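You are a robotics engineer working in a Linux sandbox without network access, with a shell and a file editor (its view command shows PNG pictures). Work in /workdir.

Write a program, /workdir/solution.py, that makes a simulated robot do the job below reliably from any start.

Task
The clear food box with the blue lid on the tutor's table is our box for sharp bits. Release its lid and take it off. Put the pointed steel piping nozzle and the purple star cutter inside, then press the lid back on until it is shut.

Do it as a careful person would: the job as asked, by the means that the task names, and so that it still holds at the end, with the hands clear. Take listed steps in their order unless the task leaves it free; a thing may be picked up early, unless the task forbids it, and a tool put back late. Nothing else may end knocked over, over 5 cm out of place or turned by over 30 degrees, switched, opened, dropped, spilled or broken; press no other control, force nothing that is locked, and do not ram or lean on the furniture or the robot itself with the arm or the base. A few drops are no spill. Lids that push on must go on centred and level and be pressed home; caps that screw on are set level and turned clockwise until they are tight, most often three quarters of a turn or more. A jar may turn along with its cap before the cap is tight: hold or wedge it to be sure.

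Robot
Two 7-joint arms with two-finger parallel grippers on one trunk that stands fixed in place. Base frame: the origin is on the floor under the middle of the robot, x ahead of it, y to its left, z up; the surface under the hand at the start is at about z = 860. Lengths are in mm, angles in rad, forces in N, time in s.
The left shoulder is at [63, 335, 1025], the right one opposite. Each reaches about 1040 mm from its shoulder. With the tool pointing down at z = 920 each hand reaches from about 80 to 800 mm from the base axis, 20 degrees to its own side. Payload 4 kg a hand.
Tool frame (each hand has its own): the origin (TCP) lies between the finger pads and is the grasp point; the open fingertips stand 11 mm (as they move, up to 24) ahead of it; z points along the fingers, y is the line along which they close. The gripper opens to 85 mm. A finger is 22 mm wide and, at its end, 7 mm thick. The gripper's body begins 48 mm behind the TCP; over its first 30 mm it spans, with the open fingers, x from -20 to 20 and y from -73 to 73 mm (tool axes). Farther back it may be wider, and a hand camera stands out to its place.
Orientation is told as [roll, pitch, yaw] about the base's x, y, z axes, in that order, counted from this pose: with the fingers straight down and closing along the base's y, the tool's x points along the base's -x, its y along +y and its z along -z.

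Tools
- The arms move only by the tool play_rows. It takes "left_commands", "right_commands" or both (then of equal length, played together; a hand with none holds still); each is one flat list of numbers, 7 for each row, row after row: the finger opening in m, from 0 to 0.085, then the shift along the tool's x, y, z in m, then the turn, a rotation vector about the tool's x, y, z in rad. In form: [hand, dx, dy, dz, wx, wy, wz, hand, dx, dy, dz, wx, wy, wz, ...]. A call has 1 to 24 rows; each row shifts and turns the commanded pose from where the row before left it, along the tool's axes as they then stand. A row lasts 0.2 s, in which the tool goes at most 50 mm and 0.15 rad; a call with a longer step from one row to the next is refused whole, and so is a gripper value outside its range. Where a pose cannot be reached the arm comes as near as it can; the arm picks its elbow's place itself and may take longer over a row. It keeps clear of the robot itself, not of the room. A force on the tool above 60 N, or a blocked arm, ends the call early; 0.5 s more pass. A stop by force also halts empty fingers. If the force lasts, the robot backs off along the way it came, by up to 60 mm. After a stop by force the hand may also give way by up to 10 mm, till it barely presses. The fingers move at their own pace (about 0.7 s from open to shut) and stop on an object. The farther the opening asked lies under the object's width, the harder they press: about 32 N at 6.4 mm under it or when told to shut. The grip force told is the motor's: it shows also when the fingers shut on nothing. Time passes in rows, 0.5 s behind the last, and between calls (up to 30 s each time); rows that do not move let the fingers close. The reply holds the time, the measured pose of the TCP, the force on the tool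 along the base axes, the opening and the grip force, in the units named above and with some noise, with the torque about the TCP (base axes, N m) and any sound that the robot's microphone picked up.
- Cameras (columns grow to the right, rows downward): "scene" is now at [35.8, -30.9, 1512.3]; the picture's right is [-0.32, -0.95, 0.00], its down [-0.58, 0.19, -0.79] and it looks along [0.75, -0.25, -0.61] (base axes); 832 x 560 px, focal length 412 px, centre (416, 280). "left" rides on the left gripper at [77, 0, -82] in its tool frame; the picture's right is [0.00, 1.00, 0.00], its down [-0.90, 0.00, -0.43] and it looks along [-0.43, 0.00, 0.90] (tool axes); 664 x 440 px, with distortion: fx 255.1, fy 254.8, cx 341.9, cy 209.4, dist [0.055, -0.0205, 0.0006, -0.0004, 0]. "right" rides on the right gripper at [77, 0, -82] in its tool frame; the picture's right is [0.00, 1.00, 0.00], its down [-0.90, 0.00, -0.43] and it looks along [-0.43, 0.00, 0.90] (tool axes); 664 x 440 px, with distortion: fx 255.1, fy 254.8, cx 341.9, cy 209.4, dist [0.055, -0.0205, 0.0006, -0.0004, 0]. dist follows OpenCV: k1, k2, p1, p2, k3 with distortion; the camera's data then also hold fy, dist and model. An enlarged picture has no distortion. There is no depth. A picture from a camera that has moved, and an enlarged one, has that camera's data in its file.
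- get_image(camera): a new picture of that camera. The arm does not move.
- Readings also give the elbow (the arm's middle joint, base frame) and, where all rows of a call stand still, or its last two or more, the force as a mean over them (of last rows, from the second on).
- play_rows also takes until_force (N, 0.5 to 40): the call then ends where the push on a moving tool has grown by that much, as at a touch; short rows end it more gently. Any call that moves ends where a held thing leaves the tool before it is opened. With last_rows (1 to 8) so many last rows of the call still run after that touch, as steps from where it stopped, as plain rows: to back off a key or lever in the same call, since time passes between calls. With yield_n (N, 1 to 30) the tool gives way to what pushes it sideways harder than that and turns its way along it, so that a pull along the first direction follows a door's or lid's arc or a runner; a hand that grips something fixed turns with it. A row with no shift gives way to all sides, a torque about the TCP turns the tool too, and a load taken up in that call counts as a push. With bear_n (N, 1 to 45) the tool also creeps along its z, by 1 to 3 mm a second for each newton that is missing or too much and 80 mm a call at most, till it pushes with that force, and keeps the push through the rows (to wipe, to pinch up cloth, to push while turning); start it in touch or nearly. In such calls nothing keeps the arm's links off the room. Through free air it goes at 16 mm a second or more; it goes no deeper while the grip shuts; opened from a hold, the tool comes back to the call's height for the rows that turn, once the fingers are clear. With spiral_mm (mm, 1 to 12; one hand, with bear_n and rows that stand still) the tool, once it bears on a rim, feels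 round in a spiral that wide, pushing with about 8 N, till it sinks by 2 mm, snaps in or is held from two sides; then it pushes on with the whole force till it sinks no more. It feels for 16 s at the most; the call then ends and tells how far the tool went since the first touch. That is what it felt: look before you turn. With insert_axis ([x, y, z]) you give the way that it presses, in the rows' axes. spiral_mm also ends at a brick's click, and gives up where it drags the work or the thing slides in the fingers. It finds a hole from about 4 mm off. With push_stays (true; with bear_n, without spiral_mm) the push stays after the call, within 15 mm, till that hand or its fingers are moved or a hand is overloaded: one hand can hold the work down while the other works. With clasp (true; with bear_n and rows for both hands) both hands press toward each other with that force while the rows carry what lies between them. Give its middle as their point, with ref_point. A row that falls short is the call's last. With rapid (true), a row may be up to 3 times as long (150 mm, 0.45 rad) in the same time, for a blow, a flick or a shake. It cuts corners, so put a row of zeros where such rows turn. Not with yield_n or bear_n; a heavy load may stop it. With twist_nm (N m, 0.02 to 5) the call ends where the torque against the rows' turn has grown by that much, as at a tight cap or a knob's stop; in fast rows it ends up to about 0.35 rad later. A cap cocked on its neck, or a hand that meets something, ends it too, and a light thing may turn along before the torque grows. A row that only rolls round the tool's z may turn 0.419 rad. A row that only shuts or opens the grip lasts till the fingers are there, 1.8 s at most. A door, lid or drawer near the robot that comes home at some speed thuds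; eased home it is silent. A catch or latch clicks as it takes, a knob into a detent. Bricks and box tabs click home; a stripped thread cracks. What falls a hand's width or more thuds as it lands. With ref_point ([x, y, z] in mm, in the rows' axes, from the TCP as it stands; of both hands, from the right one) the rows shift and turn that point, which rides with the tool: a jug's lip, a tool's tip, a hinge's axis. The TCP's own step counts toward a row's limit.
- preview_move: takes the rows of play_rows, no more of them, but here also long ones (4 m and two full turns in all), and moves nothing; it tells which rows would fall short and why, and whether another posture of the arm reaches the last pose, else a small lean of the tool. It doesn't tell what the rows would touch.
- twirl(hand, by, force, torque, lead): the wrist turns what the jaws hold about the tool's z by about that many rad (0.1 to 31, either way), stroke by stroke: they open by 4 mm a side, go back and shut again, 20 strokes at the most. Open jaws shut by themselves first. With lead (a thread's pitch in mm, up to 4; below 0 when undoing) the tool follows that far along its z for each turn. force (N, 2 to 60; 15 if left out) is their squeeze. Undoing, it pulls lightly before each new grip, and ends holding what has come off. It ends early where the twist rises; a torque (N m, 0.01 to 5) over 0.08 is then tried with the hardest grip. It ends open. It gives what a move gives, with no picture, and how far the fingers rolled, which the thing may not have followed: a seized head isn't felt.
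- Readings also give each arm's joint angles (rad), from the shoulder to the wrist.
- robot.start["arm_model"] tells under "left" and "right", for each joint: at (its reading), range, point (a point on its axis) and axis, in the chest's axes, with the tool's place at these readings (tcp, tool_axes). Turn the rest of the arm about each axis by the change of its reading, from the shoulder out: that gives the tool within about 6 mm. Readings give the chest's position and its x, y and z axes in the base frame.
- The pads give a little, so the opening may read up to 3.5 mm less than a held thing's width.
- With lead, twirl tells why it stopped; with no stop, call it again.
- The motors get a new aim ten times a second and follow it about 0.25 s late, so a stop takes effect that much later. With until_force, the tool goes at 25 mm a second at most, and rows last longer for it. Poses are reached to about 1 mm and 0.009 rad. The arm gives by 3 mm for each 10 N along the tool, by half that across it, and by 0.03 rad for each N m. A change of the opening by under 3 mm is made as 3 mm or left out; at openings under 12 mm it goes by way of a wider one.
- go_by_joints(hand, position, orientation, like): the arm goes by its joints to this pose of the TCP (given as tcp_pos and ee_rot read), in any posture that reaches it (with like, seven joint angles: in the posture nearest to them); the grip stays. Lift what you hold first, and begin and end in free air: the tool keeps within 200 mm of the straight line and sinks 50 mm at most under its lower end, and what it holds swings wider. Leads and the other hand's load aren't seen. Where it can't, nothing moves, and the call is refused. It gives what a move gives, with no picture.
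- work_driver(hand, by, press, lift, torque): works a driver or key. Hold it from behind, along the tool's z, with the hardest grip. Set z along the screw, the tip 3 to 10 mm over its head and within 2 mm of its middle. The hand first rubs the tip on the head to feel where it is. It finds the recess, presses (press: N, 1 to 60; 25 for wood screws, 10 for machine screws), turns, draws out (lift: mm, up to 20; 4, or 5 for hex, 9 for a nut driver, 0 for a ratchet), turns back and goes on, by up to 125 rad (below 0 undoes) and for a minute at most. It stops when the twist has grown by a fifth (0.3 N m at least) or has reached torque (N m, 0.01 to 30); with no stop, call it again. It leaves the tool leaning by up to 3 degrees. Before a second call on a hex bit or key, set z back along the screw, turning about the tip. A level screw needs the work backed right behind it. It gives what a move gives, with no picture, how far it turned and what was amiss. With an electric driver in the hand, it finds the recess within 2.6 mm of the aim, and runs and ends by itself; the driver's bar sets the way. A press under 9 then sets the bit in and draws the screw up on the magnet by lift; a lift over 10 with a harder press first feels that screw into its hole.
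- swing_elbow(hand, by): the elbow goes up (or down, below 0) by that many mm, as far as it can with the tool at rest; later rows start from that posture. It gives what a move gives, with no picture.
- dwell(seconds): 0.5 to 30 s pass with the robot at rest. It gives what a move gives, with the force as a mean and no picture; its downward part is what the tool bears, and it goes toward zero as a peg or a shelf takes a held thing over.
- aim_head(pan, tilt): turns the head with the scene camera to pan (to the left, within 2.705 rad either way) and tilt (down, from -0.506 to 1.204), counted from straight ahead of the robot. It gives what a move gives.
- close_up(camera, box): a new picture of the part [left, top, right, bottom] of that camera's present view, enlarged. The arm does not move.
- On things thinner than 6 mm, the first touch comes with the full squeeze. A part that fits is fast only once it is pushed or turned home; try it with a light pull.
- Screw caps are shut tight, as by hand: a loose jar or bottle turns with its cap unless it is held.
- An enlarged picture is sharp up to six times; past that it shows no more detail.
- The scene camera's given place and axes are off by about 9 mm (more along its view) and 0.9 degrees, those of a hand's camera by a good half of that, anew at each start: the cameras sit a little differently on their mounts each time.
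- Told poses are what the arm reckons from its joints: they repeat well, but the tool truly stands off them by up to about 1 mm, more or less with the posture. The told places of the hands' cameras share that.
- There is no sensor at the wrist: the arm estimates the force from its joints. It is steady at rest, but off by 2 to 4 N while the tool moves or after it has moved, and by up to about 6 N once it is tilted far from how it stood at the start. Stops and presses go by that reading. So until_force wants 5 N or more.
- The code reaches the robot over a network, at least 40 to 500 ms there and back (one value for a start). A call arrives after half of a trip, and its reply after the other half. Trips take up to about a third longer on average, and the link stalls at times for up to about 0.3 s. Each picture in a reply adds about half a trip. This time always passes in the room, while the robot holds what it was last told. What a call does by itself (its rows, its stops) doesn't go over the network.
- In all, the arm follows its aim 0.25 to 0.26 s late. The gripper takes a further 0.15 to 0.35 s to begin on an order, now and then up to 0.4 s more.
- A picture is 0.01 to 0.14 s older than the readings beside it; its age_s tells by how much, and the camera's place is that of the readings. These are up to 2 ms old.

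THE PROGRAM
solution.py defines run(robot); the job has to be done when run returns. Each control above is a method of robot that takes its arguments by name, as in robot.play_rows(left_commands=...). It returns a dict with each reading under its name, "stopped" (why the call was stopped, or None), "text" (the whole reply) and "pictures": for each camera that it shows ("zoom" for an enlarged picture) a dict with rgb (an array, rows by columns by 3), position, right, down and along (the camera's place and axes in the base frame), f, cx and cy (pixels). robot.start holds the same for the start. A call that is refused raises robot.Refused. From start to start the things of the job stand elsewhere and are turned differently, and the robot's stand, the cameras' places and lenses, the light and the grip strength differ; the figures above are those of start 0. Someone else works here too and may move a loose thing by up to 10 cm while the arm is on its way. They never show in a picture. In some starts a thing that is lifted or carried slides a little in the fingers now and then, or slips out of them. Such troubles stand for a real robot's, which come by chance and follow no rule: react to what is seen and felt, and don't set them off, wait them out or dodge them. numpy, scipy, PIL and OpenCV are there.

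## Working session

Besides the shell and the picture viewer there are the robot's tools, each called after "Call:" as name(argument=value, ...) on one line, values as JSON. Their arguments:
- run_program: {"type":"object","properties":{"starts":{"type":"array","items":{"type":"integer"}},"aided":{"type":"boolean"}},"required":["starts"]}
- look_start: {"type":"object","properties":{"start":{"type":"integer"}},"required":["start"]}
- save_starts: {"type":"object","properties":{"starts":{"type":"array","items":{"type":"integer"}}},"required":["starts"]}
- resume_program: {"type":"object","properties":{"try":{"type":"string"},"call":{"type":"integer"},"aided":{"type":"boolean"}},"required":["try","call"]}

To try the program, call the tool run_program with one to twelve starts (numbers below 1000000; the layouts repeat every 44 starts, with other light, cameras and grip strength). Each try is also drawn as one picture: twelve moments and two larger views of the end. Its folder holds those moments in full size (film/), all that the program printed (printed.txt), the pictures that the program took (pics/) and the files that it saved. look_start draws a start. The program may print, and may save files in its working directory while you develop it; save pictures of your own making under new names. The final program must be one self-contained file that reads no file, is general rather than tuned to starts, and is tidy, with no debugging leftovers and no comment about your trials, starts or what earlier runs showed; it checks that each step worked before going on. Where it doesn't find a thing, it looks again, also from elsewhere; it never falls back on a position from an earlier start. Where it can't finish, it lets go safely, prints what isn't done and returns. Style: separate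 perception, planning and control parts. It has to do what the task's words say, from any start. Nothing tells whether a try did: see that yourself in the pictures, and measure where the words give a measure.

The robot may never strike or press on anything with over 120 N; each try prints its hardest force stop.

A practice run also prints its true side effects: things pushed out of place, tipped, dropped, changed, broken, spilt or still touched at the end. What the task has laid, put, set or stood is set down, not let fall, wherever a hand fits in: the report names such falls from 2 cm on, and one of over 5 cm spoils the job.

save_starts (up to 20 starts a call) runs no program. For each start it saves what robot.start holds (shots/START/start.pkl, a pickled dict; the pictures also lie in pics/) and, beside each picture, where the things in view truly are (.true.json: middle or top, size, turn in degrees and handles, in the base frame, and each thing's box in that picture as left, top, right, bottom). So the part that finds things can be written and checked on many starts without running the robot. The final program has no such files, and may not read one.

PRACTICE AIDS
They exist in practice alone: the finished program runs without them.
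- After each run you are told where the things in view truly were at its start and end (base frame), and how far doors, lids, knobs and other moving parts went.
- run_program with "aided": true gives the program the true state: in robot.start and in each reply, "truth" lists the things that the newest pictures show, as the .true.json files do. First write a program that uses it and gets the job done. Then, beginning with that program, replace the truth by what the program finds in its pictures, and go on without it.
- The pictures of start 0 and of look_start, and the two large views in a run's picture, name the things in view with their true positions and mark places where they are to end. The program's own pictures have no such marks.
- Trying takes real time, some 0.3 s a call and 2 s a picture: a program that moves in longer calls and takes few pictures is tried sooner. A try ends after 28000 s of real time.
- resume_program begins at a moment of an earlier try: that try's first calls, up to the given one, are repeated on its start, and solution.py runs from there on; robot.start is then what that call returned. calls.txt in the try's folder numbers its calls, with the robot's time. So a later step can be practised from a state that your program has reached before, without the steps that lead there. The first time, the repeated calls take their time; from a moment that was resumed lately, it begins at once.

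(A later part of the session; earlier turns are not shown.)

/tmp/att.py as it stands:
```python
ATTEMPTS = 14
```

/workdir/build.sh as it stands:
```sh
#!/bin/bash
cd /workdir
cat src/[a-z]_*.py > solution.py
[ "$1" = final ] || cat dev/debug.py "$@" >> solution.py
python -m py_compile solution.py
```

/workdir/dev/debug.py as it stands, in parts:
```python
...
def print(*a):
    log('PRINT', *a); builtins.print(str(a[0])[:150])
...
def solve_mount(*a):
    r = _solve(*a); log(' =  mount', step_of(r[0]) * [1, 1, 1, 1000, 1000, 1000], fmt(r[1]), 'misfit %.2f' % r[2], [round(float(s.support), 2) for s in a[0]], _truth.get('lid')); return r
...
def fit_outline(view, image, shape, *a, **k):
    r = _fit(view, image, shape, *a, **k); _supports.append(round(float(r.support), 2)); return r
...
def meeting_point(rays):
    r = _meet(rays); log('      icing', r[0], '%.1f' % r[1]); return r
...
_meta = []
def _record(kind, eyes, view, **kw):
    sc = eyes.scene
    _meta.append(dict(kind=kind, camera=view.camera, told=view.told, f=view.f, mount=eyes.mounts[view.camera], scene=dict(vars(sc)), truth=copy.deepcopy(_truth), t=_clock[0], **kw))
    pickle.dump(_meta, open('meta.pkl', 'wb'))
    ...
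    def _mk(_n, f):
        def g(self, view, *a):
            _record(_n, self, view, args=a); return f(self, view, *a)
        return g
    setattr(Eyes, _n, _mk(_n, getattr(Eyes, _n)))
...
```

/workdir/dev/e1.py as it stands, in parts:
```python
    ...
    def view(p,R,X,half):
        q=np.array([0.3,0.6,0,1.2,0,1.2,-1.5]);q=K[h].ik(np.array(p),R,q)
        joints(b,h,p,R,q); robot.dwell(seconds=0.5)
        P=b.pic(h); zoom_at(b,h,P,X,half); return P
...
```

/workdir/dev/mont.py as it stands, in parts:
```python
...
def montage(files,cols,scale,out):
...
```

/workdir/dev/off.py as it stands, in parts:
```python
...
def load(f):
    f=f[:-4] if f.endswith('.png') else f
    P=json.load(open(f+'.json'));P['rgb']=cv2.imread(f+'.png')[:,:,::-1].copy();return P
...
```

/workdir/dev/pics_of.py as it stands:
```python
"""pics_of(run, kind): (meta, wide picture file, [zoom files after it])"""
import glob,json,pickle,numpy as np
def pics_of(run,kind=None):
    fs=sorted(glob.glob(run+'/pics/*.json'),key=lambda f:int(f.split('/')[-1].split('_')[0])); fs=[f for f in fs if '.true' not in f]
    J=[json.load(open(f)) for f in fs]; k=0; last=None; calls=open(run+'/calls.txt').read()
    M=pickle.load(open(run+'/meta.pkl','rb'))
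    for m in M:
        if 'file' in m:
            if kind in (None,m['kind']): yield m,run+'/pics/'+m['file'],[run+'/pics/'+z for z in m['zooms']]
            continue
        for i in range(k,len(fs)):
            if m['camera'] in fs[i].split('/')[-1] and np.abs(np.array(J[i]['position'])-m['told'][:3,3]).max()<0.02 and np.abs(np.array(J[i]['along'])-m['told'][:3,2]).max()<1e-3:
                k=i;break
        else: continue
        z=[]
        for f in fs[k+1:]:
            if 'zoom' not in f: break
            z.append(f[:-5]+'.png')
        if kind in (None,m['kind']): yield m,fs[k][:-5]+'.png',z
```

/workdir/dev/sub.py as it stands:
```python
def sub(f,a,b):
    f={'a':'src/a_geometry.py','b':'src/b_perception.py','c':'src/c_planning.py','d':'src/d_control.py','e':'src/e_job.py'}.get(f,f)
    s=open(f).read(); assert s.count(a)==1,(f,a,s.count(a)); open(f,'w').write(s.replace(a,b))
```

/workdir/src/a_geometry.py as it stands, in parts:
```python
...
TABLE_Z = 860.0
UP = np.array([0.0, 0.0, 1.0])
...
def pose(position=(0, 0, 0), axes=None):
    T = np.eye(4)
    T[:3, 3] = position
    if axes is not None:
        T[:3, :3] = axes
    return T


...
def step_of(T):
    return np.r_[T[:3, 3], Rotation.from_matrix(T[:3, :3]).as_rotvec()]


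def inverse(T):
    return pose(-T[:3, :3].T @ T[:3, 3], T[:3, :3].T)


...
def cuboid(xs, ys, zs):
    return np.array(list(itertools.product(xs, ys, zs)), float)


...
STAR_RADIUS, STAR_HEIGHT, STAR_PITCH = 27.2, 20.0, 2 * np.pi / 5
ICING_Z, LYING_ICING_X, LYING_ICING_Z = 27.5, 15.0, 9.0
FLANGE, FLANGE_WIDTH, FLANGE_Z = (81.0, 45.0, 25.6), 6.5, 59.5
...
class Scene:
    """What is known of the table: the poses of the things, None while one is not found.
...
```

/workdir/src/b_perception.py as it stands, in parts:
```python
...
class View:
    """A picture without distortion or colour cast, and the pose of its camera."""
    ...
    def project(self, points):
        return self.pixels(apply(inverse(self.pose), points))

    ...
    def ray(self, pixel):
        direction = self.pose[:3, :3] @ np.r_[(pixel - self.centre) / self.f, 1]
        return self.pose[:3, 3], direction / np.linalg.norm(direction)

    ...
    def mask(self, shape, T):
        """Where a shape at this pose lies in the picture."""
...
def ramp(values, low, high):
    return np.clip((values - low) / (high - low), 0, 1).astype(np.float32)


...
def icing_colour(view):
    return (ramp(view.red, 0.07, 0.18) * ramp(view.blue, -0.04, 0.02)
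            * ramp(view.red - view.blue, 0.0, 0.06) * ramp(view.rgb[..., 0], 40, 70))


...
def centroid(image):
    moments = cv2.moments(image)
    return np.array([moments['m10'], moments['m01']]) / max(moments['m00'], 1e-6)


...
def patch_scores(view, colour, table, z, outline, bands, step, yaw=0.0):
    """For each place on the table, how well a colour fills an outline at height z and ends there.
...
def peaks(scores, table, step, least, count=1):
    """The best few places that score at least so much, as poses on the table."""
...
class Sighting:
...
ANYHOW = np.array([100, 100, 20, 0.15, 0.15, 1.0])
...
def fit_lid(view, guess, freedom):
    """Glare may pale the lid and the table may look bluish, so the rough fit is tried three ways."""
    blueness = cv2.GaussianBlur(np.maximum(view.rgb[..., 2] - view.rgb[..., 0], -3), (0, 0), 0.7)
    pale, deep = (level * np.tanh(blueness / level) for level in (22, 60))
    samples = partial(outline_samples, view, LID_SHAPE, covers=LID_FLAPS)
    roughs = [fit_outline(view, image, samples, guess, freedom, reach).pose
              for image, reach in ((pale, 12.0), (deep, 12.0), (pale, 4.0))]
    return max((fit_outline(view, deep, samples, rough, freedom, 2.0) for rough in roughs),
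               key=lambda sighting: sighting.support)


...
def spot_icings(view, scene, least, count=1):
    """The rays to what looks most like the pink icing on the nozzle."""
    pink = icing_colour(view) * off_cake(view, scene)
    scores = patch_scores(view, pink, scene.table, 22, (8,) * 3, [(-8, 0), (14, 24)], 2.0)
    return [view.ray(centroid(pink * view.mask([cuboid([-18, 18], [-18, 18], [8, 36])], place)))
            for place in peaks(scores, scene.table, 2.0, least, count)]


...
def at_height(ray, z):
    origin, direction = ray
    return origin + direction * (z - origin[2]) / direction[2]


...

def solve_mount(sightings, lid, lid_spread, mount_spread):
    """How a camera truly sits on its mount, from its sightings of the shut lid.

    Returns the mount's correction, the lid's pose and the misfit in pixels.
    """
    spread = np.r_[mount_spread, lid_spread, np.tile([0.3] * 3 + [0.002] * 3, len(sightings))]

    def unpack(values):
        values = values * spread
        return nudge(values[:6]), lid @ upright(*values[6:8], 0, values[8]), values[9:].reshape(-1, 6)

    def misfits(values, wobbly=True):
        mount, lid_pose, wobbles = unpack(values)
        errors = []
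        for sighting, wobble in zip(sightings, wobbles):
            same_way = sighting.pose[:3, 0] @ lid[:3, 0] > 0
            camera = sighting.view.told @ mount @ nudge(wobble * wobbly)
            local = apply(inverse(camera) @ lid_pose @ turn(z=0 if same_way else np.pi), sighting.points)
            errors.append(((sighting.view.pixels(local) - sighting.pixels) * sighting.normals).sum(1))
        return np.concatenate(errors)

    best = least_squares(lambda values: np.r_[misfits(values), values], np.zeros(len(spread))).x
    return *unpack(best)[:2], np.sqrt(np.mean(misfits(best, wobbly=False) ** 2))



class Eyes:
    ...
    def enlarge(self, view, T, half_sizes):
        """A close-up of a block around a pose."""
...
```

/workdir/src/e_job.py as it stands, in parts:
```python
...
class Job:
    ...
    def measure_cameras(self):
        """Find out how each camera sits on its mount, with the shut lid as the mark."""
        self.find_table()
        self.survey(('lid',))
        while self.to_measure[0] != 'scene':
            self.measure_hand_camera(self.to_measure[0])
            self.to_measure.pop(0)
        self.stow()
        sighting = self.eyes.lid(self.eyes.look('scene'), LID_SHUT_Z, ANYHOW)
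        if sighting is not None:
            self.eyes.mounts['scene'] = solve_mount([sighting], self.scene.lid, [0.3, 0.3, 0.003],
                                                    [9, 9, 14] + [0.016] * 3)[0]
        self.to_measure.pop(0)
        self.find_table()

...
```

```bash
cd /workdir; ./py - <<'EOF'
from sub import sub
sub('dev/debug.py','''def _record(kind, eyes, view, **kw):
    sc = eyes.scene
    _meta.append(dict(kind=kind,''','''_vinit = View.__init__
def _vi(self, camera, picture, *a):
    _vinit(self, camera, picture, *a); self.key = int(np.asarray(picture['rgb']).astype(np.int64).sum())
    if _meta and _open[0]: _meta[-1]['zoom_keys'].append(self.key)
View.__init__ = _vi
_open = [False]
def _record(kind, eyes, view, **kw):
    sc = eyes.scene
    _meta.append(dict(kind=kind, key=view.key, zoom_keys=[],''')
sub('dev/debug.py','''            _record(_n, self, view, args=a); return f(self, view, *a)
''','''            _record(_n, self, view, args=a); _open[0] = True
            try: return f(self, view, *a)
            finally:
                _open[0] = False; pickle.dump(_meta, open('meta.pkl', 'wb'))
''')
sub('dev/pics_of.py','''    for m in M:
        if 'file' in m:
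            if kind in (None,m['kind']): yield m,run+'/pics/'+m['file'],[run+'/pics/'+z for z in m['zooms']]
            continue
''','''    if M and 'key' in M[0]:
        import cv2,os
        if not os.path.exists(run+'/keys.pkl'): pickle.dump({int(cv2.imread(f[:-5]+'.png').astype(np.int64).sum()):f[:-5]+'.png' for f in fs},open(run+'/keys.pkl','wb'))
        K=pickle.load(open(run+'/keys.pkl','rb'))
    for m in M:
        if 'key' in m:
            if kind in (None,m['kind']) and m['key'] in K: yield m,K[m['key']],[K[z] for z in m['zoom_keys'] if z in K]
            continue
''')
sub('b','''    """Glare may pale the lid and the table may look bluish, so the rough fit is tried three ways."""''','''    """Glare may pale the lid and the table may look bluish, so the fit is tried in several ways."""''')
sub('b','''    return max((fit_outline(view, deep, samples, rough, freedom, 2.0) for rough in roughs),
               key=lambda sighting: sighting.support)
''','''    fits = [fit_outline(view, deep, samples, rough, freedom, 2.0) for rough in roughs]
    fits.append(fit_outline(view, faint, samples, max(fits, key=lambda fit: fit.support).pose, freedom, 4.0))
    return max(fits, key=lambda fit: fit.support - 0.03 * (fit is fits[-1]))
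''')
sub('b',"    pale, deep = (level * np.tanh(blueness / level) for level in (22, 60))","    faint, pale, deep = (level * np.tanh(blueness / level) for level in (14, 22, 60))")
sub('b','''    return [view.ray(centroid(pink * view.mask([cuboid([-18, 18], [-18, 18], [8, 36])], place)))
            for place in peaks(scores, scene.table, 2.0, least, count)]
''','''    return [view.ray(icing_middle(view, place)) for place in peaks(scores, scene.table, 2.0, least, count)]


def icing_middle(view, place):
    """The middle of the icing's outline. Bright light leaves only a trace of its colour."""
    near, around = (view.mask([cuboid([-half, half], [-half, half], [8, 36])], place) > 0 for half in (18, 30))
    red, blue = (cv2.GaussianBlur(tint, (0, 0), 1) - np.median(tint[around]) for tint in (view.red, view.blue))
    count, patches, facts, _ = cv2.connectedComponentsWithStats(np.uint8(near & (red > 0.04) & (blue > -0.02)))
    if count == 1:
        return view.project(place[:3, 3] + ICING_Z * UP)
    areas = facts[1:, cv2.CC_STAT_AREA]
    outline = cv2.convexHull(cv2.findNonZero(np.uint8(np.r_[False, areas > 0.1 * areas.max()][patches])))
    return centroid(cv2.fillConvexPoly(np.zeros(patches.shape, np.float32), outline, 1.0))
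''')
sub('a',"ICING_Z, LYING_ICING_X, LYING_ICING_Z = 27.5, 15.0, 9.0","ICING_Z, LYING_ICING_X, LYING_ICING_Z = 24.5, 15.0, 9.0")
sub('b','''def solve_mount(sightings, lid, lid_spread, mount_spread):''','''def solve_mount(sightings, lid, lid_spread, mount_spread, pixel_spread=1.0):''')
sub('b',"np.r_[misfits(values), values]","np.r_[misfits(values) / pixel_spread, values]")
sub('e',"[9, 9, 14] + [0.016] * 3)[0]","[7, 7, 11] + [0.01] * 3, 10.0)[0]")
EOF
cat > /tmp/t2.py <<'EOF'
from off import *
from pics_of import *
ims=[]
for r in ['031_start11','031_start10','031_start12','031_start5','031_start7','031_start9']:
    rays=[]
    for m,f,z in pics_of('runs/'+r,'icing'):
        if m['camera']=='scene' or not z or len(rays)>5: continue
        sc=Scene(**m['scene']); v=View(m['camera'],load(z[0]),m['mount'],sc.table)
        tr=np.array(m['truth']['nozzle'][0])
        if tr[2]>883: continue
        R=spot_icings(v,sc,0.01)
        pink=icing_colour(v); s=patch_scores(v, pink, sc.table, 22, (8,) * 3, [(-8, 0), (14, 24)], 2.0).max()
        rays+=R; print(r,f[-13:],'score %.2f'%s,at_height(R[0],860+ICING_Z)[:2]-tr[:2])
    p,miss=meeting_point(rays[:2]);print('   ',p[2]-860,'%.1f'%miss)
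for r,zf in [('031_start11','048'),('030_start3','045'),('031_start12',None),('031_start9',None)]:
    L=[(m,f,z) for m,f,z in pics_of('runs/'+r,'lid') if m['camera']=='scene']
    m,f,z=L[1]; sc=Scene(**m['scene'])
    v=View('scene',load(z[0]),np.eye(4),sc.table)
    s=fit_lid(v,sc.lid,ANYHOW); print(z[0],s.support,step_of(inverse(sc.lid)@s.pose))
    for ps in (1,5,10,20):
        print(ps,step_of(solve_mount([s],sc.lid,[0.3,0.3,0.003],[7,7,11]+[0.01]*3,ps)[0])*[1,1,1,1000,1000,1000])
EOF
./py /tmp/t2.py
```

```text
031_start11 /134_left.png score 0.45 [-1.04  0.39]
031_start11 /138_left.png score 0.52 [-0.8   0.08]
031_start11 /143_left.png score 0.58 [-1.12  0.14]
031_start11 /161_left.png score 0.36 [-1.21  0.24]
031_start11 /165_left.png score 0.63 [-0.97  0.19]
031_start11 /170_left.png score 0.58 [-1.78  0.91]
    23.76847417236695 0.1
031_start10 /108_left.png score 0.56 [-0.76  1.27]
031_start10 /111_left.png score 0.80 [-0.64  1.81]
    25.692024088523 0.1
031_start12 108_right.png score 0.81 [1.1  1.15]
031_start12 111_right.png score 0.71 [1.12 1.01]
    24.26488327785853 0.1
031_start5 111_right.png score 0.76 [-1.39  0.54]
031_start5 114_right.png score 0.68 [-1.18  0.87]
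    24.750437468616497 0.2
031_start7 /111_left.png score 0.71 [1.23 0.26]
031_start7 /114_left.png score 0.82 [ 1.37 -0.19]
    24.199659099533392 0.2
031_start9 113_right.png score 0.74 [0.26 1.77]
031_start9 116_right.png score 0.92 [0.66 0.68]
031_start9 121_right.png score 0.75 [0.08 1.72]
031_start9 125_right.png score 0.85 [-0.03  1.32]
    136.7355913131354 15.2
runs/031_start11/pics/048_zoom.png 0.8851674641148325 [ -6.32  -8.44 -11.03   0.04  -0.02   0.02]
1 [-21.92  33.17 -10.8   37.26  18.21  -3.9 ]
5 [ -3.88  14.65 -21.89  15.42   0.57  -6.89]
10 [ -1.78   7.64 -22.23   7.72  -2.02  -5.65]
20 [ -1.84   3.52 -15.24   4.19  -3.69  -3.17]
runs/030_start3/pics/045_zoom.png 0.8820754716981132 [-1.7  -2.24 -4.44  0.05  0.01 -0.04]
1 [ 18.93  41.52  -5.32  45.75 -22.17 -17.74]
5 [ -0.23  15.3  -18.22  14.66  -4.68 -11.49]
10 [ -2.61   7.11 -18.43   6.03  -2.35  -7.7 ]
20 [ -2.08   2.99 -11.76   2.89  -1.37  -3.66]
runs/031_start12/pics/044_zoom.png 1.0 [ 3.85 -6.62 -9.44  0.   -0.    0.  ]
1 [  1.47  -0.23 -10.99   1.06   2.54   1.27]
5 [  1.01   0.24 -10.28   1.66   3.21   1.2 ]
10 [ 1.08  0.38 -9.35  1.88  3.41  0.91]
20 [ 1.38  0.15 -7.23  1.81  3.65  0.49]
runs/031_start9/pics/048_zoom.png 1.0 [ -8.56 -18.08  -0.32   0.    -0.01  -0.  ]
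1 [ -9.35  15.23 -11.61   1.5    2.    -6.76]
5 [ -4.25  11.03 -13.98  -3.45  -3.62  -7.07]
10 [ -3.7    8.89 -13.45  -5.65  -4.38  -5.74]
20 [-3.39  7.21 -9.48 -6.72 -4.89 -3.38]
```

```bash
cd /workdir; ./py - <<'EOF'
from sub import sub
sub('b','''    fits = [fit_outline(view, deep, samples, rough, freedom, 2.0) for rough in roughs]
    fits.append(fit_outline(view, faint, samples, max(fits, key=lambda fit: fit.support).pose, freedom, 4.0))
    return max(fits, key=lambda fit: fit.support - 0.03 * (fit is fits[-1]))
''','''    return max((fit_outline(view, deep, samples, rough, freedom, 2.0) for rough in roughs),
               key=lambda sighting: sighting.support)
''')
sub('b',"    faint, pale, deep = (level * np.tanh(blueness / level) for level in (14, 22, 60))","    pale, deep = (level * np.tanh(blueness / level) for level in (22, 60))")
sub('e',"[0.01] * 3, 10.0)[0]","[0.01] * 3, 15.0)[0]")
sub('b',"ramp(view.red, 0.07, 0.18) * ramp(view.blue, -0.04, 0.02)","ramp(view.red, 0.04, 0.15) * ramp(view.blue, -0.04, 0.02)")
sub('b','''        for rough in spot_icings(view, self.scene, 0.05, 3):
            near = self.enlarge(view, pose(at_height(rough, TABLE_Z + 22)), (42, 42, 10))
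            for ray in spot_icings(near, self.scene, 0.35):
                return near, ray
        return None
''','''        doubtful = None
        for rough in spot_icings(view, self.scene, 0.05, 3):
            near = self.enlarge(view, pose(at_height(rough, TABLE_Z + 22)), (42, 42, 10))
            for ray in spot_icings(near, self.scene, 0.55):
                return near, ray
            for ray in spot_icings(near, self.scene, 0.33):
                doubtful = doubtful or (near, ray)
        return doubtful
''')
EOF
./py /tmp/t2.py | head -12;  ./build.sh /tmp/att.py
```

```text
031_start11 /134_left.png score 0.51 [-1.04  0.39]
031_start11 /138_left.png score 0.56 [-0.8   0.08]
031_start11 /143_left.png score 0.64 [-1.12  0.14]
031_start11 /161_left.png score 0.45 [-1.21  0.24]
031_start11 /165_left.png score 0.65 [-0.97  0.19]
031_start11 /170_left.png score 0.65 [-1.78  0.91]
    23.76847417236695 0.1
031_start10 /108_left.png score 0.72 [-0.76  1.27]
031_start10 /111_left.png score 0.85 [-0.64  1.81]
    25.69072695256864 0.1
031_start12 108_right.png score 0.84 [1.1  1.15]
031_start12 111_right.png score 0.80 [1.12 1.01]
```

Call:
run_program(starts=[11,13,14,15,16,17,18,19], aided=true)

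```text
start 11: the program ran to its end; ended at 434 s after 247 calls; force stops 0; side effects: none; picture: runs/032_start11/film.png
truly, at the start (base frame, mm): food box middle [680.0, 91.0, 890.0], turned 90.0 degrees; used piping nozzle middle [745.0, 285.0, 881.0], turned -177.0 degrees; star cookie cutter middle [774.0, -227.0, 870.0], turned 158.0 degrees; plain cookie middle [460.0, -59.0, 864.0], turned 90.0 degrees; right tutor socket switch middle [322.0, 127.0, 931.0], turned to -7.0 degrees (shut -7.0, open 7.0); left tutor socket switch middle [322.0, 83.0, 931.0], turned to -7.0 degrees (shut -7.0, open 7.0); lid middle [680.0, 91.0, 919.0], turned 90.0 degrees
truly, at the end (base frame, mm): food box middle [686.0, 90.0, 890.0], turned 89.0 degrees; used piping nozzle middle [686.0, 141.0, 885.0], turned 154.0 degrees; star cookie cutter middle [683.0, 83.0, 874.0], turned 150.0 degrees; two-tier marbled cake middle [575.0, 485.0, 991.0], turned 90.0 degrees
truly, parts that move: right tutor socket switch turns from -7 (shut) to 7 (open) degrees: -7 at the start, -7 to -7 on the way, -7 at the end; left tutor socket switch turns from -7 (shut) to 7 (open) degrees: -7 at the start, -7 to -7 on the way, -7 at the end
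Trouble: the left hand does not see the nozzle.
Done: both sharp bits are in the shut box.

start 13: the program ran to its end; ended at 320 s after 189 calls; force stops 0; side effects: none; picture: runs/032_start13/film.png
truly, at the start (base frame, mm): food box middle [711.0, -20.0, 890.0], turned 90.0 degrees; used piping nozzle middle [549.0, 226.0, 881.0], turned -112.0 degrees; star cookie cutter middle [663.0, -217.0, 870.0], turned 150.0 degrees; plain cookie middle [491.0, -170.0, 864.0], turned 90.0 degrees; right tutor socket switch middle [272.0, 77.0, 931.0], turned to -7.0 degrees (shut -7.0, open 7.0); left tutor socket switch middle [272.0, 33.0, 931.0], turned to -7.0 degrees (shut -7.0, open 7.0); two-tier marbled cake middle [525.0, 435.0, 991.0], turned 90.0 degrees; lid middle [711.0, -20.0, 919.0], turned 90.0 degrees
truly, at the end (base frame, mm): food box middle [716.0, -18.0, 890.0], turned 88.0 degrees; used piping nozzle middle [717.0, 31.0, 885.0], turned -137.0 degrees; star cookie cutter middle [713.0, -23.0, 874.0], turned 156.0 degrees; two-tier marbled cake middle [525.0, 435.0, 991.0], turned 90.0 degrees
truly, parts that move: right tutor socket switch turns from -7 (shut) to 7 (open) degrees: -7 at the start, -7 to -7 on the way, -7 at the end; left tutor socket switch turns from -7 (shut) to 7 (open) degrees: -7 at the start, -7 to -7 on the way, -7 at the end
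Done: both sharp bits are in the shut box.

start 14: the program ran to its end; ended at 332 s after 193 calls; force stops 0; side effects: none; picture: runs/032_start14/film.png
truly, at the start (base frame, mm): food box middle [680.0, 99.0, 890.0], turned 90.0 degrees; used piping nozzle middle [543.0, 186.0, 881.0], turned 160.0 degrees; star cookie cutter middle [419.0, -213.0, 870.0], turned -121.0 degrees; right tutor socket switch middle [322.0, 227.0, 931.0], turned to -7.0 degrees (shut -7.0, open 7.0); left tutor socket switch middle [322.0, 183.0, 931.0], turned to -7.0 degrees (shut -7.0, open 7.0); plain cookie middle [460.0, -51.0, 864.0], turned 90.0 degrees; lid middle [680.0, 99.0, 919.0], turned 90.0 degrees; two-tier marbled cake middle [575.0, 585.0, 991.0], turned 90.0 degrees
truly, at the end (base frame, mm): food box middle [727.0, 101.0, 890.0], turned 94.0 degrees; used piping nozzle middle [543.0, 186.0, 881.0], turned 160.0 degrees; star cookie cutter middle [419.0, -213.0, 870.0], turned -121.0 degrees; two-tier marbled cake middle [575.0, 585.0, 991.0], turned 90.0 degrees
truly, parts that move: right tutor socket switch turns from -7 (shut) to 7 (open) degrees: -7 at the start, -7 to -7 on the way, -7 at the end; left tutor socket switch turns from -7 (shut) to 7 (open) degrees: -7 at the start, -7 to -7 on the way, -7 at the end
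Trouble: there is no free route for the lid.
Trouble: no hand has a free route.
Trouble: the left fingers shut to 0 mm instead of 21.
Trouble: the left fingers shut to 0 mm instead of 21.
Trouble: the left fingers shut to 0 mm instead of 21.
Trouble: no hand has a free route.
Trouble: no hand has a free route.
Trouble: no hand has a free route.
Trouble: no hand has a free route.
Trouble: no hand has a free route.
Trouble: no hand has a free route.
Trouble: no hand has a free route.
Trouble: no hand has a free route.
Trouble: no hand has a free route.
Not done: the nozzle is not in the box, the star is not in the box, the lid is not shut.

start 15: the program ran to its end; ended at 792 s after 424 calls; force stops 0; side effects: none; picture: runs/032_start15/film.png
truly, at the start (base frame, mm): food box middle [630.0, -115.0, 890.0], turned 90.0 degrees; used piping nozzle middle [752.0, 193.0, 881.0], turned 97.0 degrees; star cookie cutter middle [528.0, -417.0, 870.0], turned 120.0 degrees; right tutor socket switch middle [272.0, 77.0, 931.0], turned to -7.0 degrees (shut -7.0, open 7.0); left tutor socket switch middle [272.0, 33.0, 931.0], turned to -7.0 degrees (shut -7.0, open 7.0); plain cookie middle [410.0, -265.0, 864.0], turned 90.0 degrees; two-tier marbled cake middle [525.0, 435.0, 991.0], turned 90.0 degrees; lid middle [630.0, -115.0, 919.0], turned 90.0 degrees
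truly, at the end (base frame, mm): food box middle [715.0, -348.0, 890.0], turned 71.0 degrees; used piping nozzle middle [730.0, -302.0, 885.0], turned 79.0 degrees; star cookie cutter middle [712.0, -361.0, 874.0], turned 97.0 degrees; lid middle [701.0, -343.0, 925.0], turned 72.0 degrees; two-tier marbled cake middle [525.0, 435.0, 991.0], turned 90.0 degrees
truly, parts that move: right tutor socket switch turns from -7 (shut) to 7 (open) degrees: -7 at the start, -7 to -7 on the way, -7 at the end; left tutor socket switch turns from -7 (shut) to 7 (open) degrees: -7 at the start, -7 to -7 on the way, -7 at the end
Trouble: no hand has a free route.
Trouble: the right hand does not see the lid.
Not done: the lid is not shut.

start 16: the program ran to its end; ended at 663 s after 340 calls; force stops 0; side effects: none; picture: runs/032_start16/film.png
truly, at the start (base frame, mm): food box middle [785.0, -20.0, 890.0], turned 90.0 degrees; used piping nozzle middle [559.0, 144.0, 881.0], turned 26.0 degrees; star cookie cutter middle [689.0, -104.0, 870.0], turned -150.0 degrees; right tutor socket switch middle [272.0, 77.0, 931.0], turned to -7.0 degrees (shut -7.0, open 7.0); left tutor socket switch middle [272.0, 33.0, 931.0], turned to -7.0 degrees (shut -7.0, open 7.0); plain cookie middle [565.0, -170.0, 864.0], turned 90.0 degrees; two-tier marbled cake middle [525.0, 435.0, 991.0], turned 90.0 degrees
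truly, at the end (base frame, mm): food box middle [785.0, -20.0, 890.0], turned 90.0 degrees; used piping nozzle middle [559.0, 144.0, 881.0], turned 26.0 degrees; star cookie cutter middle [689.0, -104.0, 870.0], turned -150.0 degrees; plain cookie middle [565.0, -170.0, 864.0], turned 90.0 degrees; left tutor socket switch middle [272.0, 33.0, 931.0], turned to -7.0 degrees (shut -7.0, open 7.0); right tutor socket switch middle [272.0, 77.0, 931.0], turned to -7.0 degrees (shut -7.0, open 7.0); two-tier marbled cake middle [525.0, 435.0, 991.0], turned 90.0 degrees
truly, parts that move: right tutor socket switch turns from -7 (shut) to 7 (open) degrees: -7 at the start, -7 to -7 on the way, -7 at the end; left tutor socket switch turns from -7 (shut) to 7 (open) degrees: -7 at the start, -7 to -7 on the way, -7 at the end
Trouble: the lid is not to be found.
Trouble: the lid is not to be found.
Trouble: the lid is not to be found.
Trouble: the lid is not to be found.
Trouble: the lid is not to be found.
Trouble: the lid is not to be found.
Trouble: the lid is not to be found.
Trouble: the lid is not to be found.
Trouble: the lid is not to be found.
Trouble: the lid is not to be found.
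Trouble: the lid is not to be found.
Trouble: the lid is not to be found.
Trouble: the lid is not to be found.
Trouble: the lid is not to be found.
Not done: the nozzle is not in the box, the star is not in the box.

start 17: the program ran to its end; ended at 384 s after 237 calls; force stops 0; side effects: none; picture: runs/032_start17/film.png
truly, at the start (base frame, mm): food box middle [783.0, 30.0, 890.0], turned 90.0 degrees; used piping nozzle middle [680.0, 71.0, 881.0], turned 89.0 degrees; star cookie cutter middle [633.0, -337.0, 870.0], turned -26.0 degrees; right tutor socket switch middle [272.0, 127.0, 931.0], turned to -7.0 degrees (shut -7.0, open 7.0); left tutor socket switch middle [272.0, 83.0, 931.0], turned to -7.0 degrees (shut -7.0, open 7.0); plain cookie middle [563.0, -120.0, 864.0], turned 90.0 degrees; two-tier marbled cake middle [525.0, 485.0, 991.0], turned 90.0 degrees; lid middle [783.0, 30.0, 919.0], turned 90.0 degrees
truly, at the end (base frame, mm): food box middle [793.0, 27.0, 890.0], turned 89.0 degrees; used piping nozzle middle [794.0, 74.0, 885.0], turned 66.0 degrees; star cookie cutter middle [799.0, 20.0, 874.0], turned 6.0 degrees; two-tier marbled cake middle [525.0, 485.0, 991.0], turned 90.0 degrees
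truly, parts that move: right tutor socket switch turns from -7 (shut) to 7 (open) degrees: -7 at the start, -7 to -7 on the way, -7 at the end; left tutor socket switch turns from -7 (shut) to 7 (open) degrees: -7 at the start, -7 to -7 on the way, -7 at the end
Trouble: the right hand lost what it held.
Done: both sharp bits are in the shut box.

start 18: the program ran to its end; ended at 463 s after 214 calls; force stops 0; side effects: none; picture: runs/032_start18/film.png
truly, at the start (base frame, mm): food box middle [691.0, -70.0, 890.0], turned 90.0 degrees; used piping nozzle middle [643.0, 198.0, 881.0], turned -157.0 degrees; star cookie cutter middle [746.0, -251.0, 870.0], turned 58.0 degrees; left tutor socket switch middle [272.0, -17.0, 931.0], turned to -7.0 degrees (shut -7.0, open 7.0); two-tier marbled cake middle [525.0, 385.0, 991.0], turned 90.0 degrees; right tutor socket switch middle [272.0, 27.0, 931.0], turned to -7.0 degrees (shut -7.0, open 7.0); plain cookie middle [471.0, -220.0, 864.0], turned 90.0 degrees; lid middle [691.0, -70.0, 919.0], turned 90.0 degrees
truly, at the end (base frame, mm): food box middle [698.0, -74.0, 890.0], turned 91.0 degrees; used piping nozzle middle [695.0, -29.0, 885.0], turned 81.0 degrees; star cookie cutter middle [700.0, -87.0, 874.0], turned 43.0 degrees; two-tier marbled cake middle [525.0, 385.0, 991.0], turned 90.0 degrees
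truly, parts that move: left tutor socket switch turns from -7 (shut) to 7 (open) degrees: -7 at the start, -7 to -7 on the way, -7 at the end; right tutor socket switch turns from -7 (shut) to 7 (open) degrees: -7 at the start, -7 to -7 on the way, -7 at the end; tutor mixer head turns from 0 (shut) to 45 (open) degrees: -0 at the start, -0 to -0 on the way, -0 at the end
Trouble: the left hand does not see the nozzle.
Done: both sharp bits are in the shut box.

start 19: the program ran to its end; ended at 902 s after 396 calls; force stops 0; side effects: none; picture: runs/032_start19/film.png
truly, at the start (base frame, mm): food box middle [680.0, -155.0, 890.0], turned 90.0 degrees; used piping nozzle middle [607.0, -187.0, 881.0], turned 174.0 degrees; star cookie cutter middle [541.0, -115.0, 870.0], turned -29.0 degrees; left tutor socket switch middle [322.0, 83.0, 931.0], turned to -7.0 degrees (shut -7.0, open 7.0); right tutor socket switch middle [322.0, 127.0, 931.0], turned to -7.0 degrees (shut -7.0, open 7.0); plain cookie middle [460.0, -305.0, 864.0], turned 90.0 degrees; lid middle [680.0, -155.0, 919.0], turned 90.0 degrees
truly, at the end (base frame, mm): food box middle [680.0, -155.0, 890.0], turned 90.0 degrees; used piping nozzle middle [607.0, -187.0, 881.0], turned 174.0 degrees; star cookie cutter middle [541.0, -115.0, 870.0], turned -29.0 degrees; plain cookie middle [460.0, -305.0, 864.0], turned 90.0 degrees; left tutor socket switch middle [322.0, 83.0, 931.0], turned to -7.0 degrees (shut -7.0, open 7.0); lid middle [680.0, -155.0, 919.0], turned 90.0 degrees; right tutor socket switch middle [322.0, 127.0, 931.0], turned to -7.0 degrees (shut -7.0, open 7.0); two-tier marbled cake middle [575.0, 485.0, 991.0], turned 90.0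 degrees
truly, parts that move: left tutor socket switch turns from -7 (shut) to 7 (open) degrees: -7 at the start, -7 to -7 on the way, -7 at the end; right tutor socket switch turns from -7 (shut) to 7 (open) degrees: -7 at the start, -7 to -7 on the way, -7 at the end
Trouble: the lid is not to be found.
Trouble: the lid is not to be found.
Trouble: the lid is not to be found.
Trouble: the lid is not to be found.
Trouble: the lid is not to be found.
Trouble: the lid is not to be found.
Trouble: the lid is not to be found.
Trouble: the lid is not to be found.
Trouble: the lid is not to be found.
Trouble: the lid is not to be found.
Trouble: the lid is not to be found.
Trouble: the lid is not to be found.
Trouble: the lid is not to be found.
Trouble: the lid is not to be found.
Not done: the nozzle is not in the box, the star is not in the box.
```

```bash
cd /workdir; for s in 16 19; do echo == $s; grep -v 'go_b' runs/032_start$s/log.txt | cut -c1-150 | head -14; done; echo == 14;  grep -v 'go_b\|fit ' runs/032_start14/log.txt | cut -c1-170 | grep -A62 -m1 '>> open_box'
```

```text
== 16
  17.4 >> survey #4
  17.4       fit lid [0.48, 0.48, 0.49]
  17.4  =  lid scene False  truth None
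  17.4 >> search lid #6
  25.3  -  plan left cost 0.2 None [0.57, 0.48, 0.0, 1.36, 0.27, 0.96, -0.69] [0.57, 0.48, -0.01, 1.36, 0.28, 0.96, -0.7]
  25.3       fit lid [0.08, 0.08, 0.08]
  25.3  =  lid left False  truth ([785.0, -20.0, 919.0], 90.0, 0, 25)
  29.8  -  plan left cost 0.4 None [0.32, 0.74, -0.0, 0.89, 0.42, 1.54, -1.65] [0.33, 0.74, 0.04, 0.9, 0.4, 1.53, -1.63]
  29.8       fit lid []
  29.8  =  lid left False  truth ([785.0, -20.0, 919.0], 90.0, 0, 30)
  43.3  -  plan right cost 0.1 None [0.25, 0.33, 0.0, 1.59, 0.14, 0.82, -0.33] [0.24, 0.33, -0.02, 1.59, 0.16, 0.82, -0.35]
  43.3       fit lid [0.05, 0.05, 0.04]
  43.3  =  lid right False  truth ([785.0, -20.0, 919.0], 90.0, 0, 43)
  46.7  -  plan right cost 0.2 None [0.82, 0.11, -0.0, 1.88, 0.02, 0.73, -0.05] [0.8, 0.11, -0.03, 1.88, 0.02, 0.73, -0.05]
== 19
  20.8 >> survey #7
  20.8       fit lid [0.48, 0.48, 0.48]
  20.8  =  lid scene False  truth ([680.0, -155.0, 919.0], 90.0, 0, 9)
  20.8 >> search lid #9
  29.2  -  plan left cost 0.1 None [0.5, 0.46, 0.0, 1.39, 0.24, 0.93, -0.6] [0.5, 0.46, 0.0, 1.38, 0.24, 0.94, -0.6]
  29.2       fit lid [0.16, 0.16, 0.16]
  29.2  =  lid left False  truth ([680.0, -155.0, 919.0], 90.0, 0, 29)
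  35.0  -  plan left cost 0.4 None [0.36, 0.76, 0.0, 0.96, 0.57, 1.5, -1.74] [0.38, 0.76, 0.04, 0.97, 0.54, 1.48, -1.72]
  35.0       fit lid []
  35.0  =  lid left False  truth ([680.0, -155.0, 919.0], 90.0, 0, 35)
  50.0  -  plan right cost 0.1 None [0.32, 0.38, -0.0, 1.51, 0.17, 0.86, -0.41] [0.32, 0.39, -0.02, 1.5, 0.19, 0.86, -0.42]
  50.0       fit lid [0.49, 0.49, 0.49]
  50.0  =  lid right False  truth ([680.0, -155.0, 919.0], 90.0, 0, 50)
  54.1  -  plan right cost 0.2 None [0.86, 0.19, -0.0, 1.78, 0.04, 0.75, -0.1] [0.83, 0.19, -0.03, 1.78, 0.06, 0.75, -0.11]
== 14
  81.0 >> open_box #43
  92.6  -  plan right cost 0.3 (681.0 99.3 860.0 y89.8 t0.0) [0.02, 0.99, -0.0, 1.14, -1.19, 1.32, 2.07] [-0.0, 1.0, -0.05, 1.13, -1.15, 1.3, 2.05]
  92.6  =  lid right (678.8 99.7 911.0 y90.0 t0.0)  truth ([680.0, 99.0, 919.0], 90.0, 0, 93)
  95.6    #47 play r 4  [678.9, -18.9, 910.2] [0.005, 1.118, -1.567] F [-1.1, -0.8, 5.8] gap 85.2  
  95.6  =  lid right (678.9 100.1 911.0 y90.0 t0.0)  truth ([680.0, 99.0, 919.0], 90.0, 0, 96)
  98.1    #50 play r 1  [679.0, -19.2, 910.4] [0.007, 1.126, -1.567] F [0.0, -0.5, 2.1] gap 85.2  
  99.1    #51 play r 1  [679.6, -19.4, 911.3] [0.009, 1.117, -1.559] F [0.5, -0.1, 2.9] gap 85.2  
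 102.7    #52 play r 14  [679.0, 40.0, 882.0] [-0.007, 1.124, -1.574] F [0.1, -0.5, 1.7] gap 85.2  
 104.9    #53 play r 1  [679.1, 39.6, 882.5] [-0.005, 1.124, -1.573] F [0.3, -1.1, 2.2] gap 77.2  
 106.7    #54 play l 1  [357.8, 579.6, 1221.1] [0.0, 0.141, -2.441] F [0.4, 0.4, 0.3] gap 40.4  
 114.4  -  plan left cost 1.2 None [0.76, 0.39, -0.0, 2.17, 1.9, 0.65, -0.89] [0.76, 0.39, -0.01, 2.17, 1.89, 0.65, -0.89]
 114.4  =  lid left (679.9 100.7 911.0 y88.3 t0.0)  truth ([679.0, 100.0, 919.0], 90.0, 0, 114)
 117.3    #59 play l 3  [585.7, 104.7, 954.9] [-0.968, -0.007, 1.541] F [-1.4, 1.5, 1.3] gap 40.4  
 118.3    #60 play l 1  [583.6, 102.8, 955.5] [-0.978, 0.002, 1.539] F [-0.9, 1.1, 1.7] gap 40.4  
 121.2    #61 play l 10  [621.6, 103.1, 929.7] [-0.968, 0.0, 1.539] F [-1.3, -0.1, 0.6] gap 40.4  
 122.6    #62 play l 1  [621.9, 103.3, 930.1] [-0.97, 0.004, 1.541] F [-0.8, 0.3, 0.8] gap 20.8  
 123.8    #63 play l 2  [621.8, 103.3, 931.0] [-0.967, 0.002, 1.543] F [-0.2, 0.0, -2.0] gap 20.8  
 125.1    #64 play l 2  [622.3, 103.1, 932.4] [-0.965, -0.002, 1.541] F [-0.1, -0.2, -4.4] gap 20.4  
 126.3    #65 play l 2  [621.8, 102.6, 937.0] [-0.969, 0.002, 1.541] F [-1.9, 0.7, -1.3] gap 20.4  ['heard: pop']
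 128.3    #66 play l 6  [617.3, 103.4, 931.3] [-1.244, 0.009, 1.54] F [-1.4, -0.5, 0.5] gap 19.2  
 129.6    #67 play l 2  [611.9, 104.8, 931.4] [-1.242, 0.003, 1.544] F [5.1, -0.6, 0.0] gap 19.2  
 131.6    #68 play l 6 {'until_force': 10.0} [610.4, 104.7, 957.4] [-1.234, -0.002, 1.548] F [8.1, 0.4, -3.3] gap 17.2  
 133.8    #69 play r 1  [672.6, 42.7, 882.7] [0.033, 1.126, -1.513] F [-0.4, -3.5, 2.7] gap 85.2  
 137.5    #70 play r 14  [684.2, -21.8, 910.1] [-0.026, 1.119, -1.62] F [1.8, -0.4, 0.9] gap 85.2  
 139.1    #71 play r 4  [679.0, -37.2, 954.3] [-0.007, 1.119, -1.583] F [1.1, 0.2, 2.3] gap 85.2  
 146.0 >> lay_lid_down left #72
 146.0  =  in hand [ -1.1  -2.3 -23.1 -28.3   1.1   2.9] (671.4 101.6 932.5 y-88.9 t13.2) ([672.0, 100.0, 940.0], 91.0, 14, 146)
 146.0 PRINT Trouble: there is no free route for the lid.
 146.0 >> let_go #73
 148.7    #74 play l 24 {'until_force': 5.0} [607.6, 102.6, 943.8] [-1.239, -0.007, 1.543] F [-1.2, -0.8, 0.2] gap 17.2 STOP stopped in row 5 (left hand): the force on th
 150.1    #75 play l 24 {'until_force': 5.0} [607.2, 102.9, 943.0] [-1.237, -0.002, 1.541] F [-0.3, -0.8, 0.0] gap 17.2 STOP stopped in row 3 (left hand): the force on th
 151.6    #76 play l 1  [607.3, 102.5, 943.9] [-1.23, -0.002, 1.543] F [-0.5, -1.4, 1.9] gap 25.2  
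 155.0    #77 play l 13  [545.8, 104.3, 965.0] [-1.229, -0.002, 1.541] F [-0.8, -0.6, 0.0] gap 24.8  
 156.4    #78 play l 3  [545.7, 104.2, 995.6] [-1.229, -0.002, 1.543] F [-0.5, -0.3, 0.3] gap 24.8  
 165.0 >> survey #80
 165.0  =  lid scene (658.2 95.8 934.7 y-89.0 t10.3)  truth ([674.0, 101.0, 928.0], 91.0, 11, 156)
 165.0  =  nozzle scene (542.4 186.3 860.0 y0.0 t0.0)  truth ([543.0, 186.0, 881.0], 160.0, 0, 165)
 165.0  =  star scene (413.4 -222.2 860.0 y23.3 t0.0)  truth ([419.0, -213.0, 870.0], -121.0, 0, 165)
 165.0 >> park_lid #84
 165.0 >> take_lid #84
 171.2    #85 play l 1  [357.7, 580.1, 1220.9] [0.0, 0.139, -2.438] F [0.3, -0.5, 1.0] gap 28.8  
 177.0  -  plan left cost 2.0 (767.5 -93.6 870.0 y-89.0 t0.0) [0.38, 0.3, -0.5, 1.97, 1.25, 0.76, -0.16] [0.38, 0.3, -0.5, 1.97, 1.25, 0.76, -0.16]
 177.0  =  lid left (675.5 103.4 915.2 y-87.2 t12.7)  truth ([674.0, 101.0, 928.0], 91.0, 11, 177)
 179.6    #90 play l 1  [532.3, 91.6, 1022.4] [-0.792, -0.024, 1.59] F [-0.4, -0.3, 1.2] gap 28.8  
 179.6 PRINT Trouble: no hand has a free route.
 179.6 >> let_go #90
 187.7 >> survey #92
 187.7  =  lid scene (658.2 95.8 934.7 y-89.0 t10.3)  truth ([674.0, 101.0, 928.0], 91.0, 11, 180)
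 187.7  =  nozzle scene (542.4 186.3 860.0 y0.0 t0.0)  truth ([543.0, 186.0, 881.0], 160.0, 0, 188)
 187.7  =  star scene (413.4 -222.1 860.0 y23.4 t0.0)  truth ([419.0, -213.0, 870.0], -121.0, 0, 188)
 187.7 >> park_lid #96
 187.7 >> take_lid #96
 198.6  -  plan left cost 2.0 (767.5 -93.6 870.0 y-89.0 t0.0) [0.38, 0.3, -0.5, 1.96, 1.25, 0.76, -0.16] [0.38, 0.3, -0.5, 1.97, 1.25, 0.76, -0.16]
 198.6  =  lid left (674.8 103.1 915.7 y-88.0 t12.6)  truth ([674.0, 101.0, 928.0], 91.0, 11, 199)
 201.1    #101 play l 1  [531.4, 91.7, 1022.5] [-0.794, -0.023, 1.59] F [-1.9, -0.1, 1.1] gap 28.8  
 204.1  -  plan left cost 2.4 (767.5 -93.6 870.0 y-88.0 t0.0) [0.36, 0.37, -0.5, 1.9, 1.23, 0.79, -0.1] [0.37, 0.36, -0.49, 1.9, 1.23, 0.79, -0.1]
 204.1  =  lid left (675.7 104.2 915.2 y-87.6 t12.4)  truth ([674.0, 101.0, 928.0], 91.0, 11, 204)
 207.6    #105 play l 6  [609.6, 99.1, 953.3] [-0.766, -0.074, 1.614] F [-0.9, 0.7, 1.5] gap 28.8  
 208.7    #106 play l 1  [609.5, 98.0, 954.5] [-0.767, -0.072, 1.614] F [-1.0, 0.7, 0.9] gap 28.8  
 210.3    #107 play l 4  [609.3, 99.5, 950.1] [-0.766, -0.063, 1.615] F [-0.6, 1.1, 1.6] gap 28.8  
 213.9    #108 play l 14  [628.8, 100.3, 946.8] [-0.768, -0.07, 1.613] F [-1.8, 0.1, 3.7] gap 29.6  
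 215.6    #109 play l 1  [628.9, 100.3, 945.8] [-0.763, -0.077, 1.611] F [-1.2, 1.2, 1.3] gap 0.0  
 215.6 PRINT Trouble: the left fingers shut to 0 mm instead of 21.
```

```bash
cd /workdir; ./py - <<'EOF'
from pics_of import *; from mont import montage
fs=[]
for s in (16,19):
    m,f,z=next(pics_of('runs/032_start%d'%s,'lid')); print(f,z,m['scene']['table'][:3,3],m['scene']['cake'] is not None and m['scene']['cake'][:3,3]); fs+=[f]+z[:1]
montage(fs,2,0.8,'/tmp/m.png')
EOF
```

```text
runs/032_start16/pics/007_scene.png ['runs/032_start16/pics/008_zoom.png'] [530.  60. 860.] [521. 429. 860.]
runs/032_start19/pics/011_scene.png ['runs/032_start19/pics/012_zoom.png'] [544.17193105  94.7782193  860.        ] [553.02992135 454.86923003 860.        ]
```

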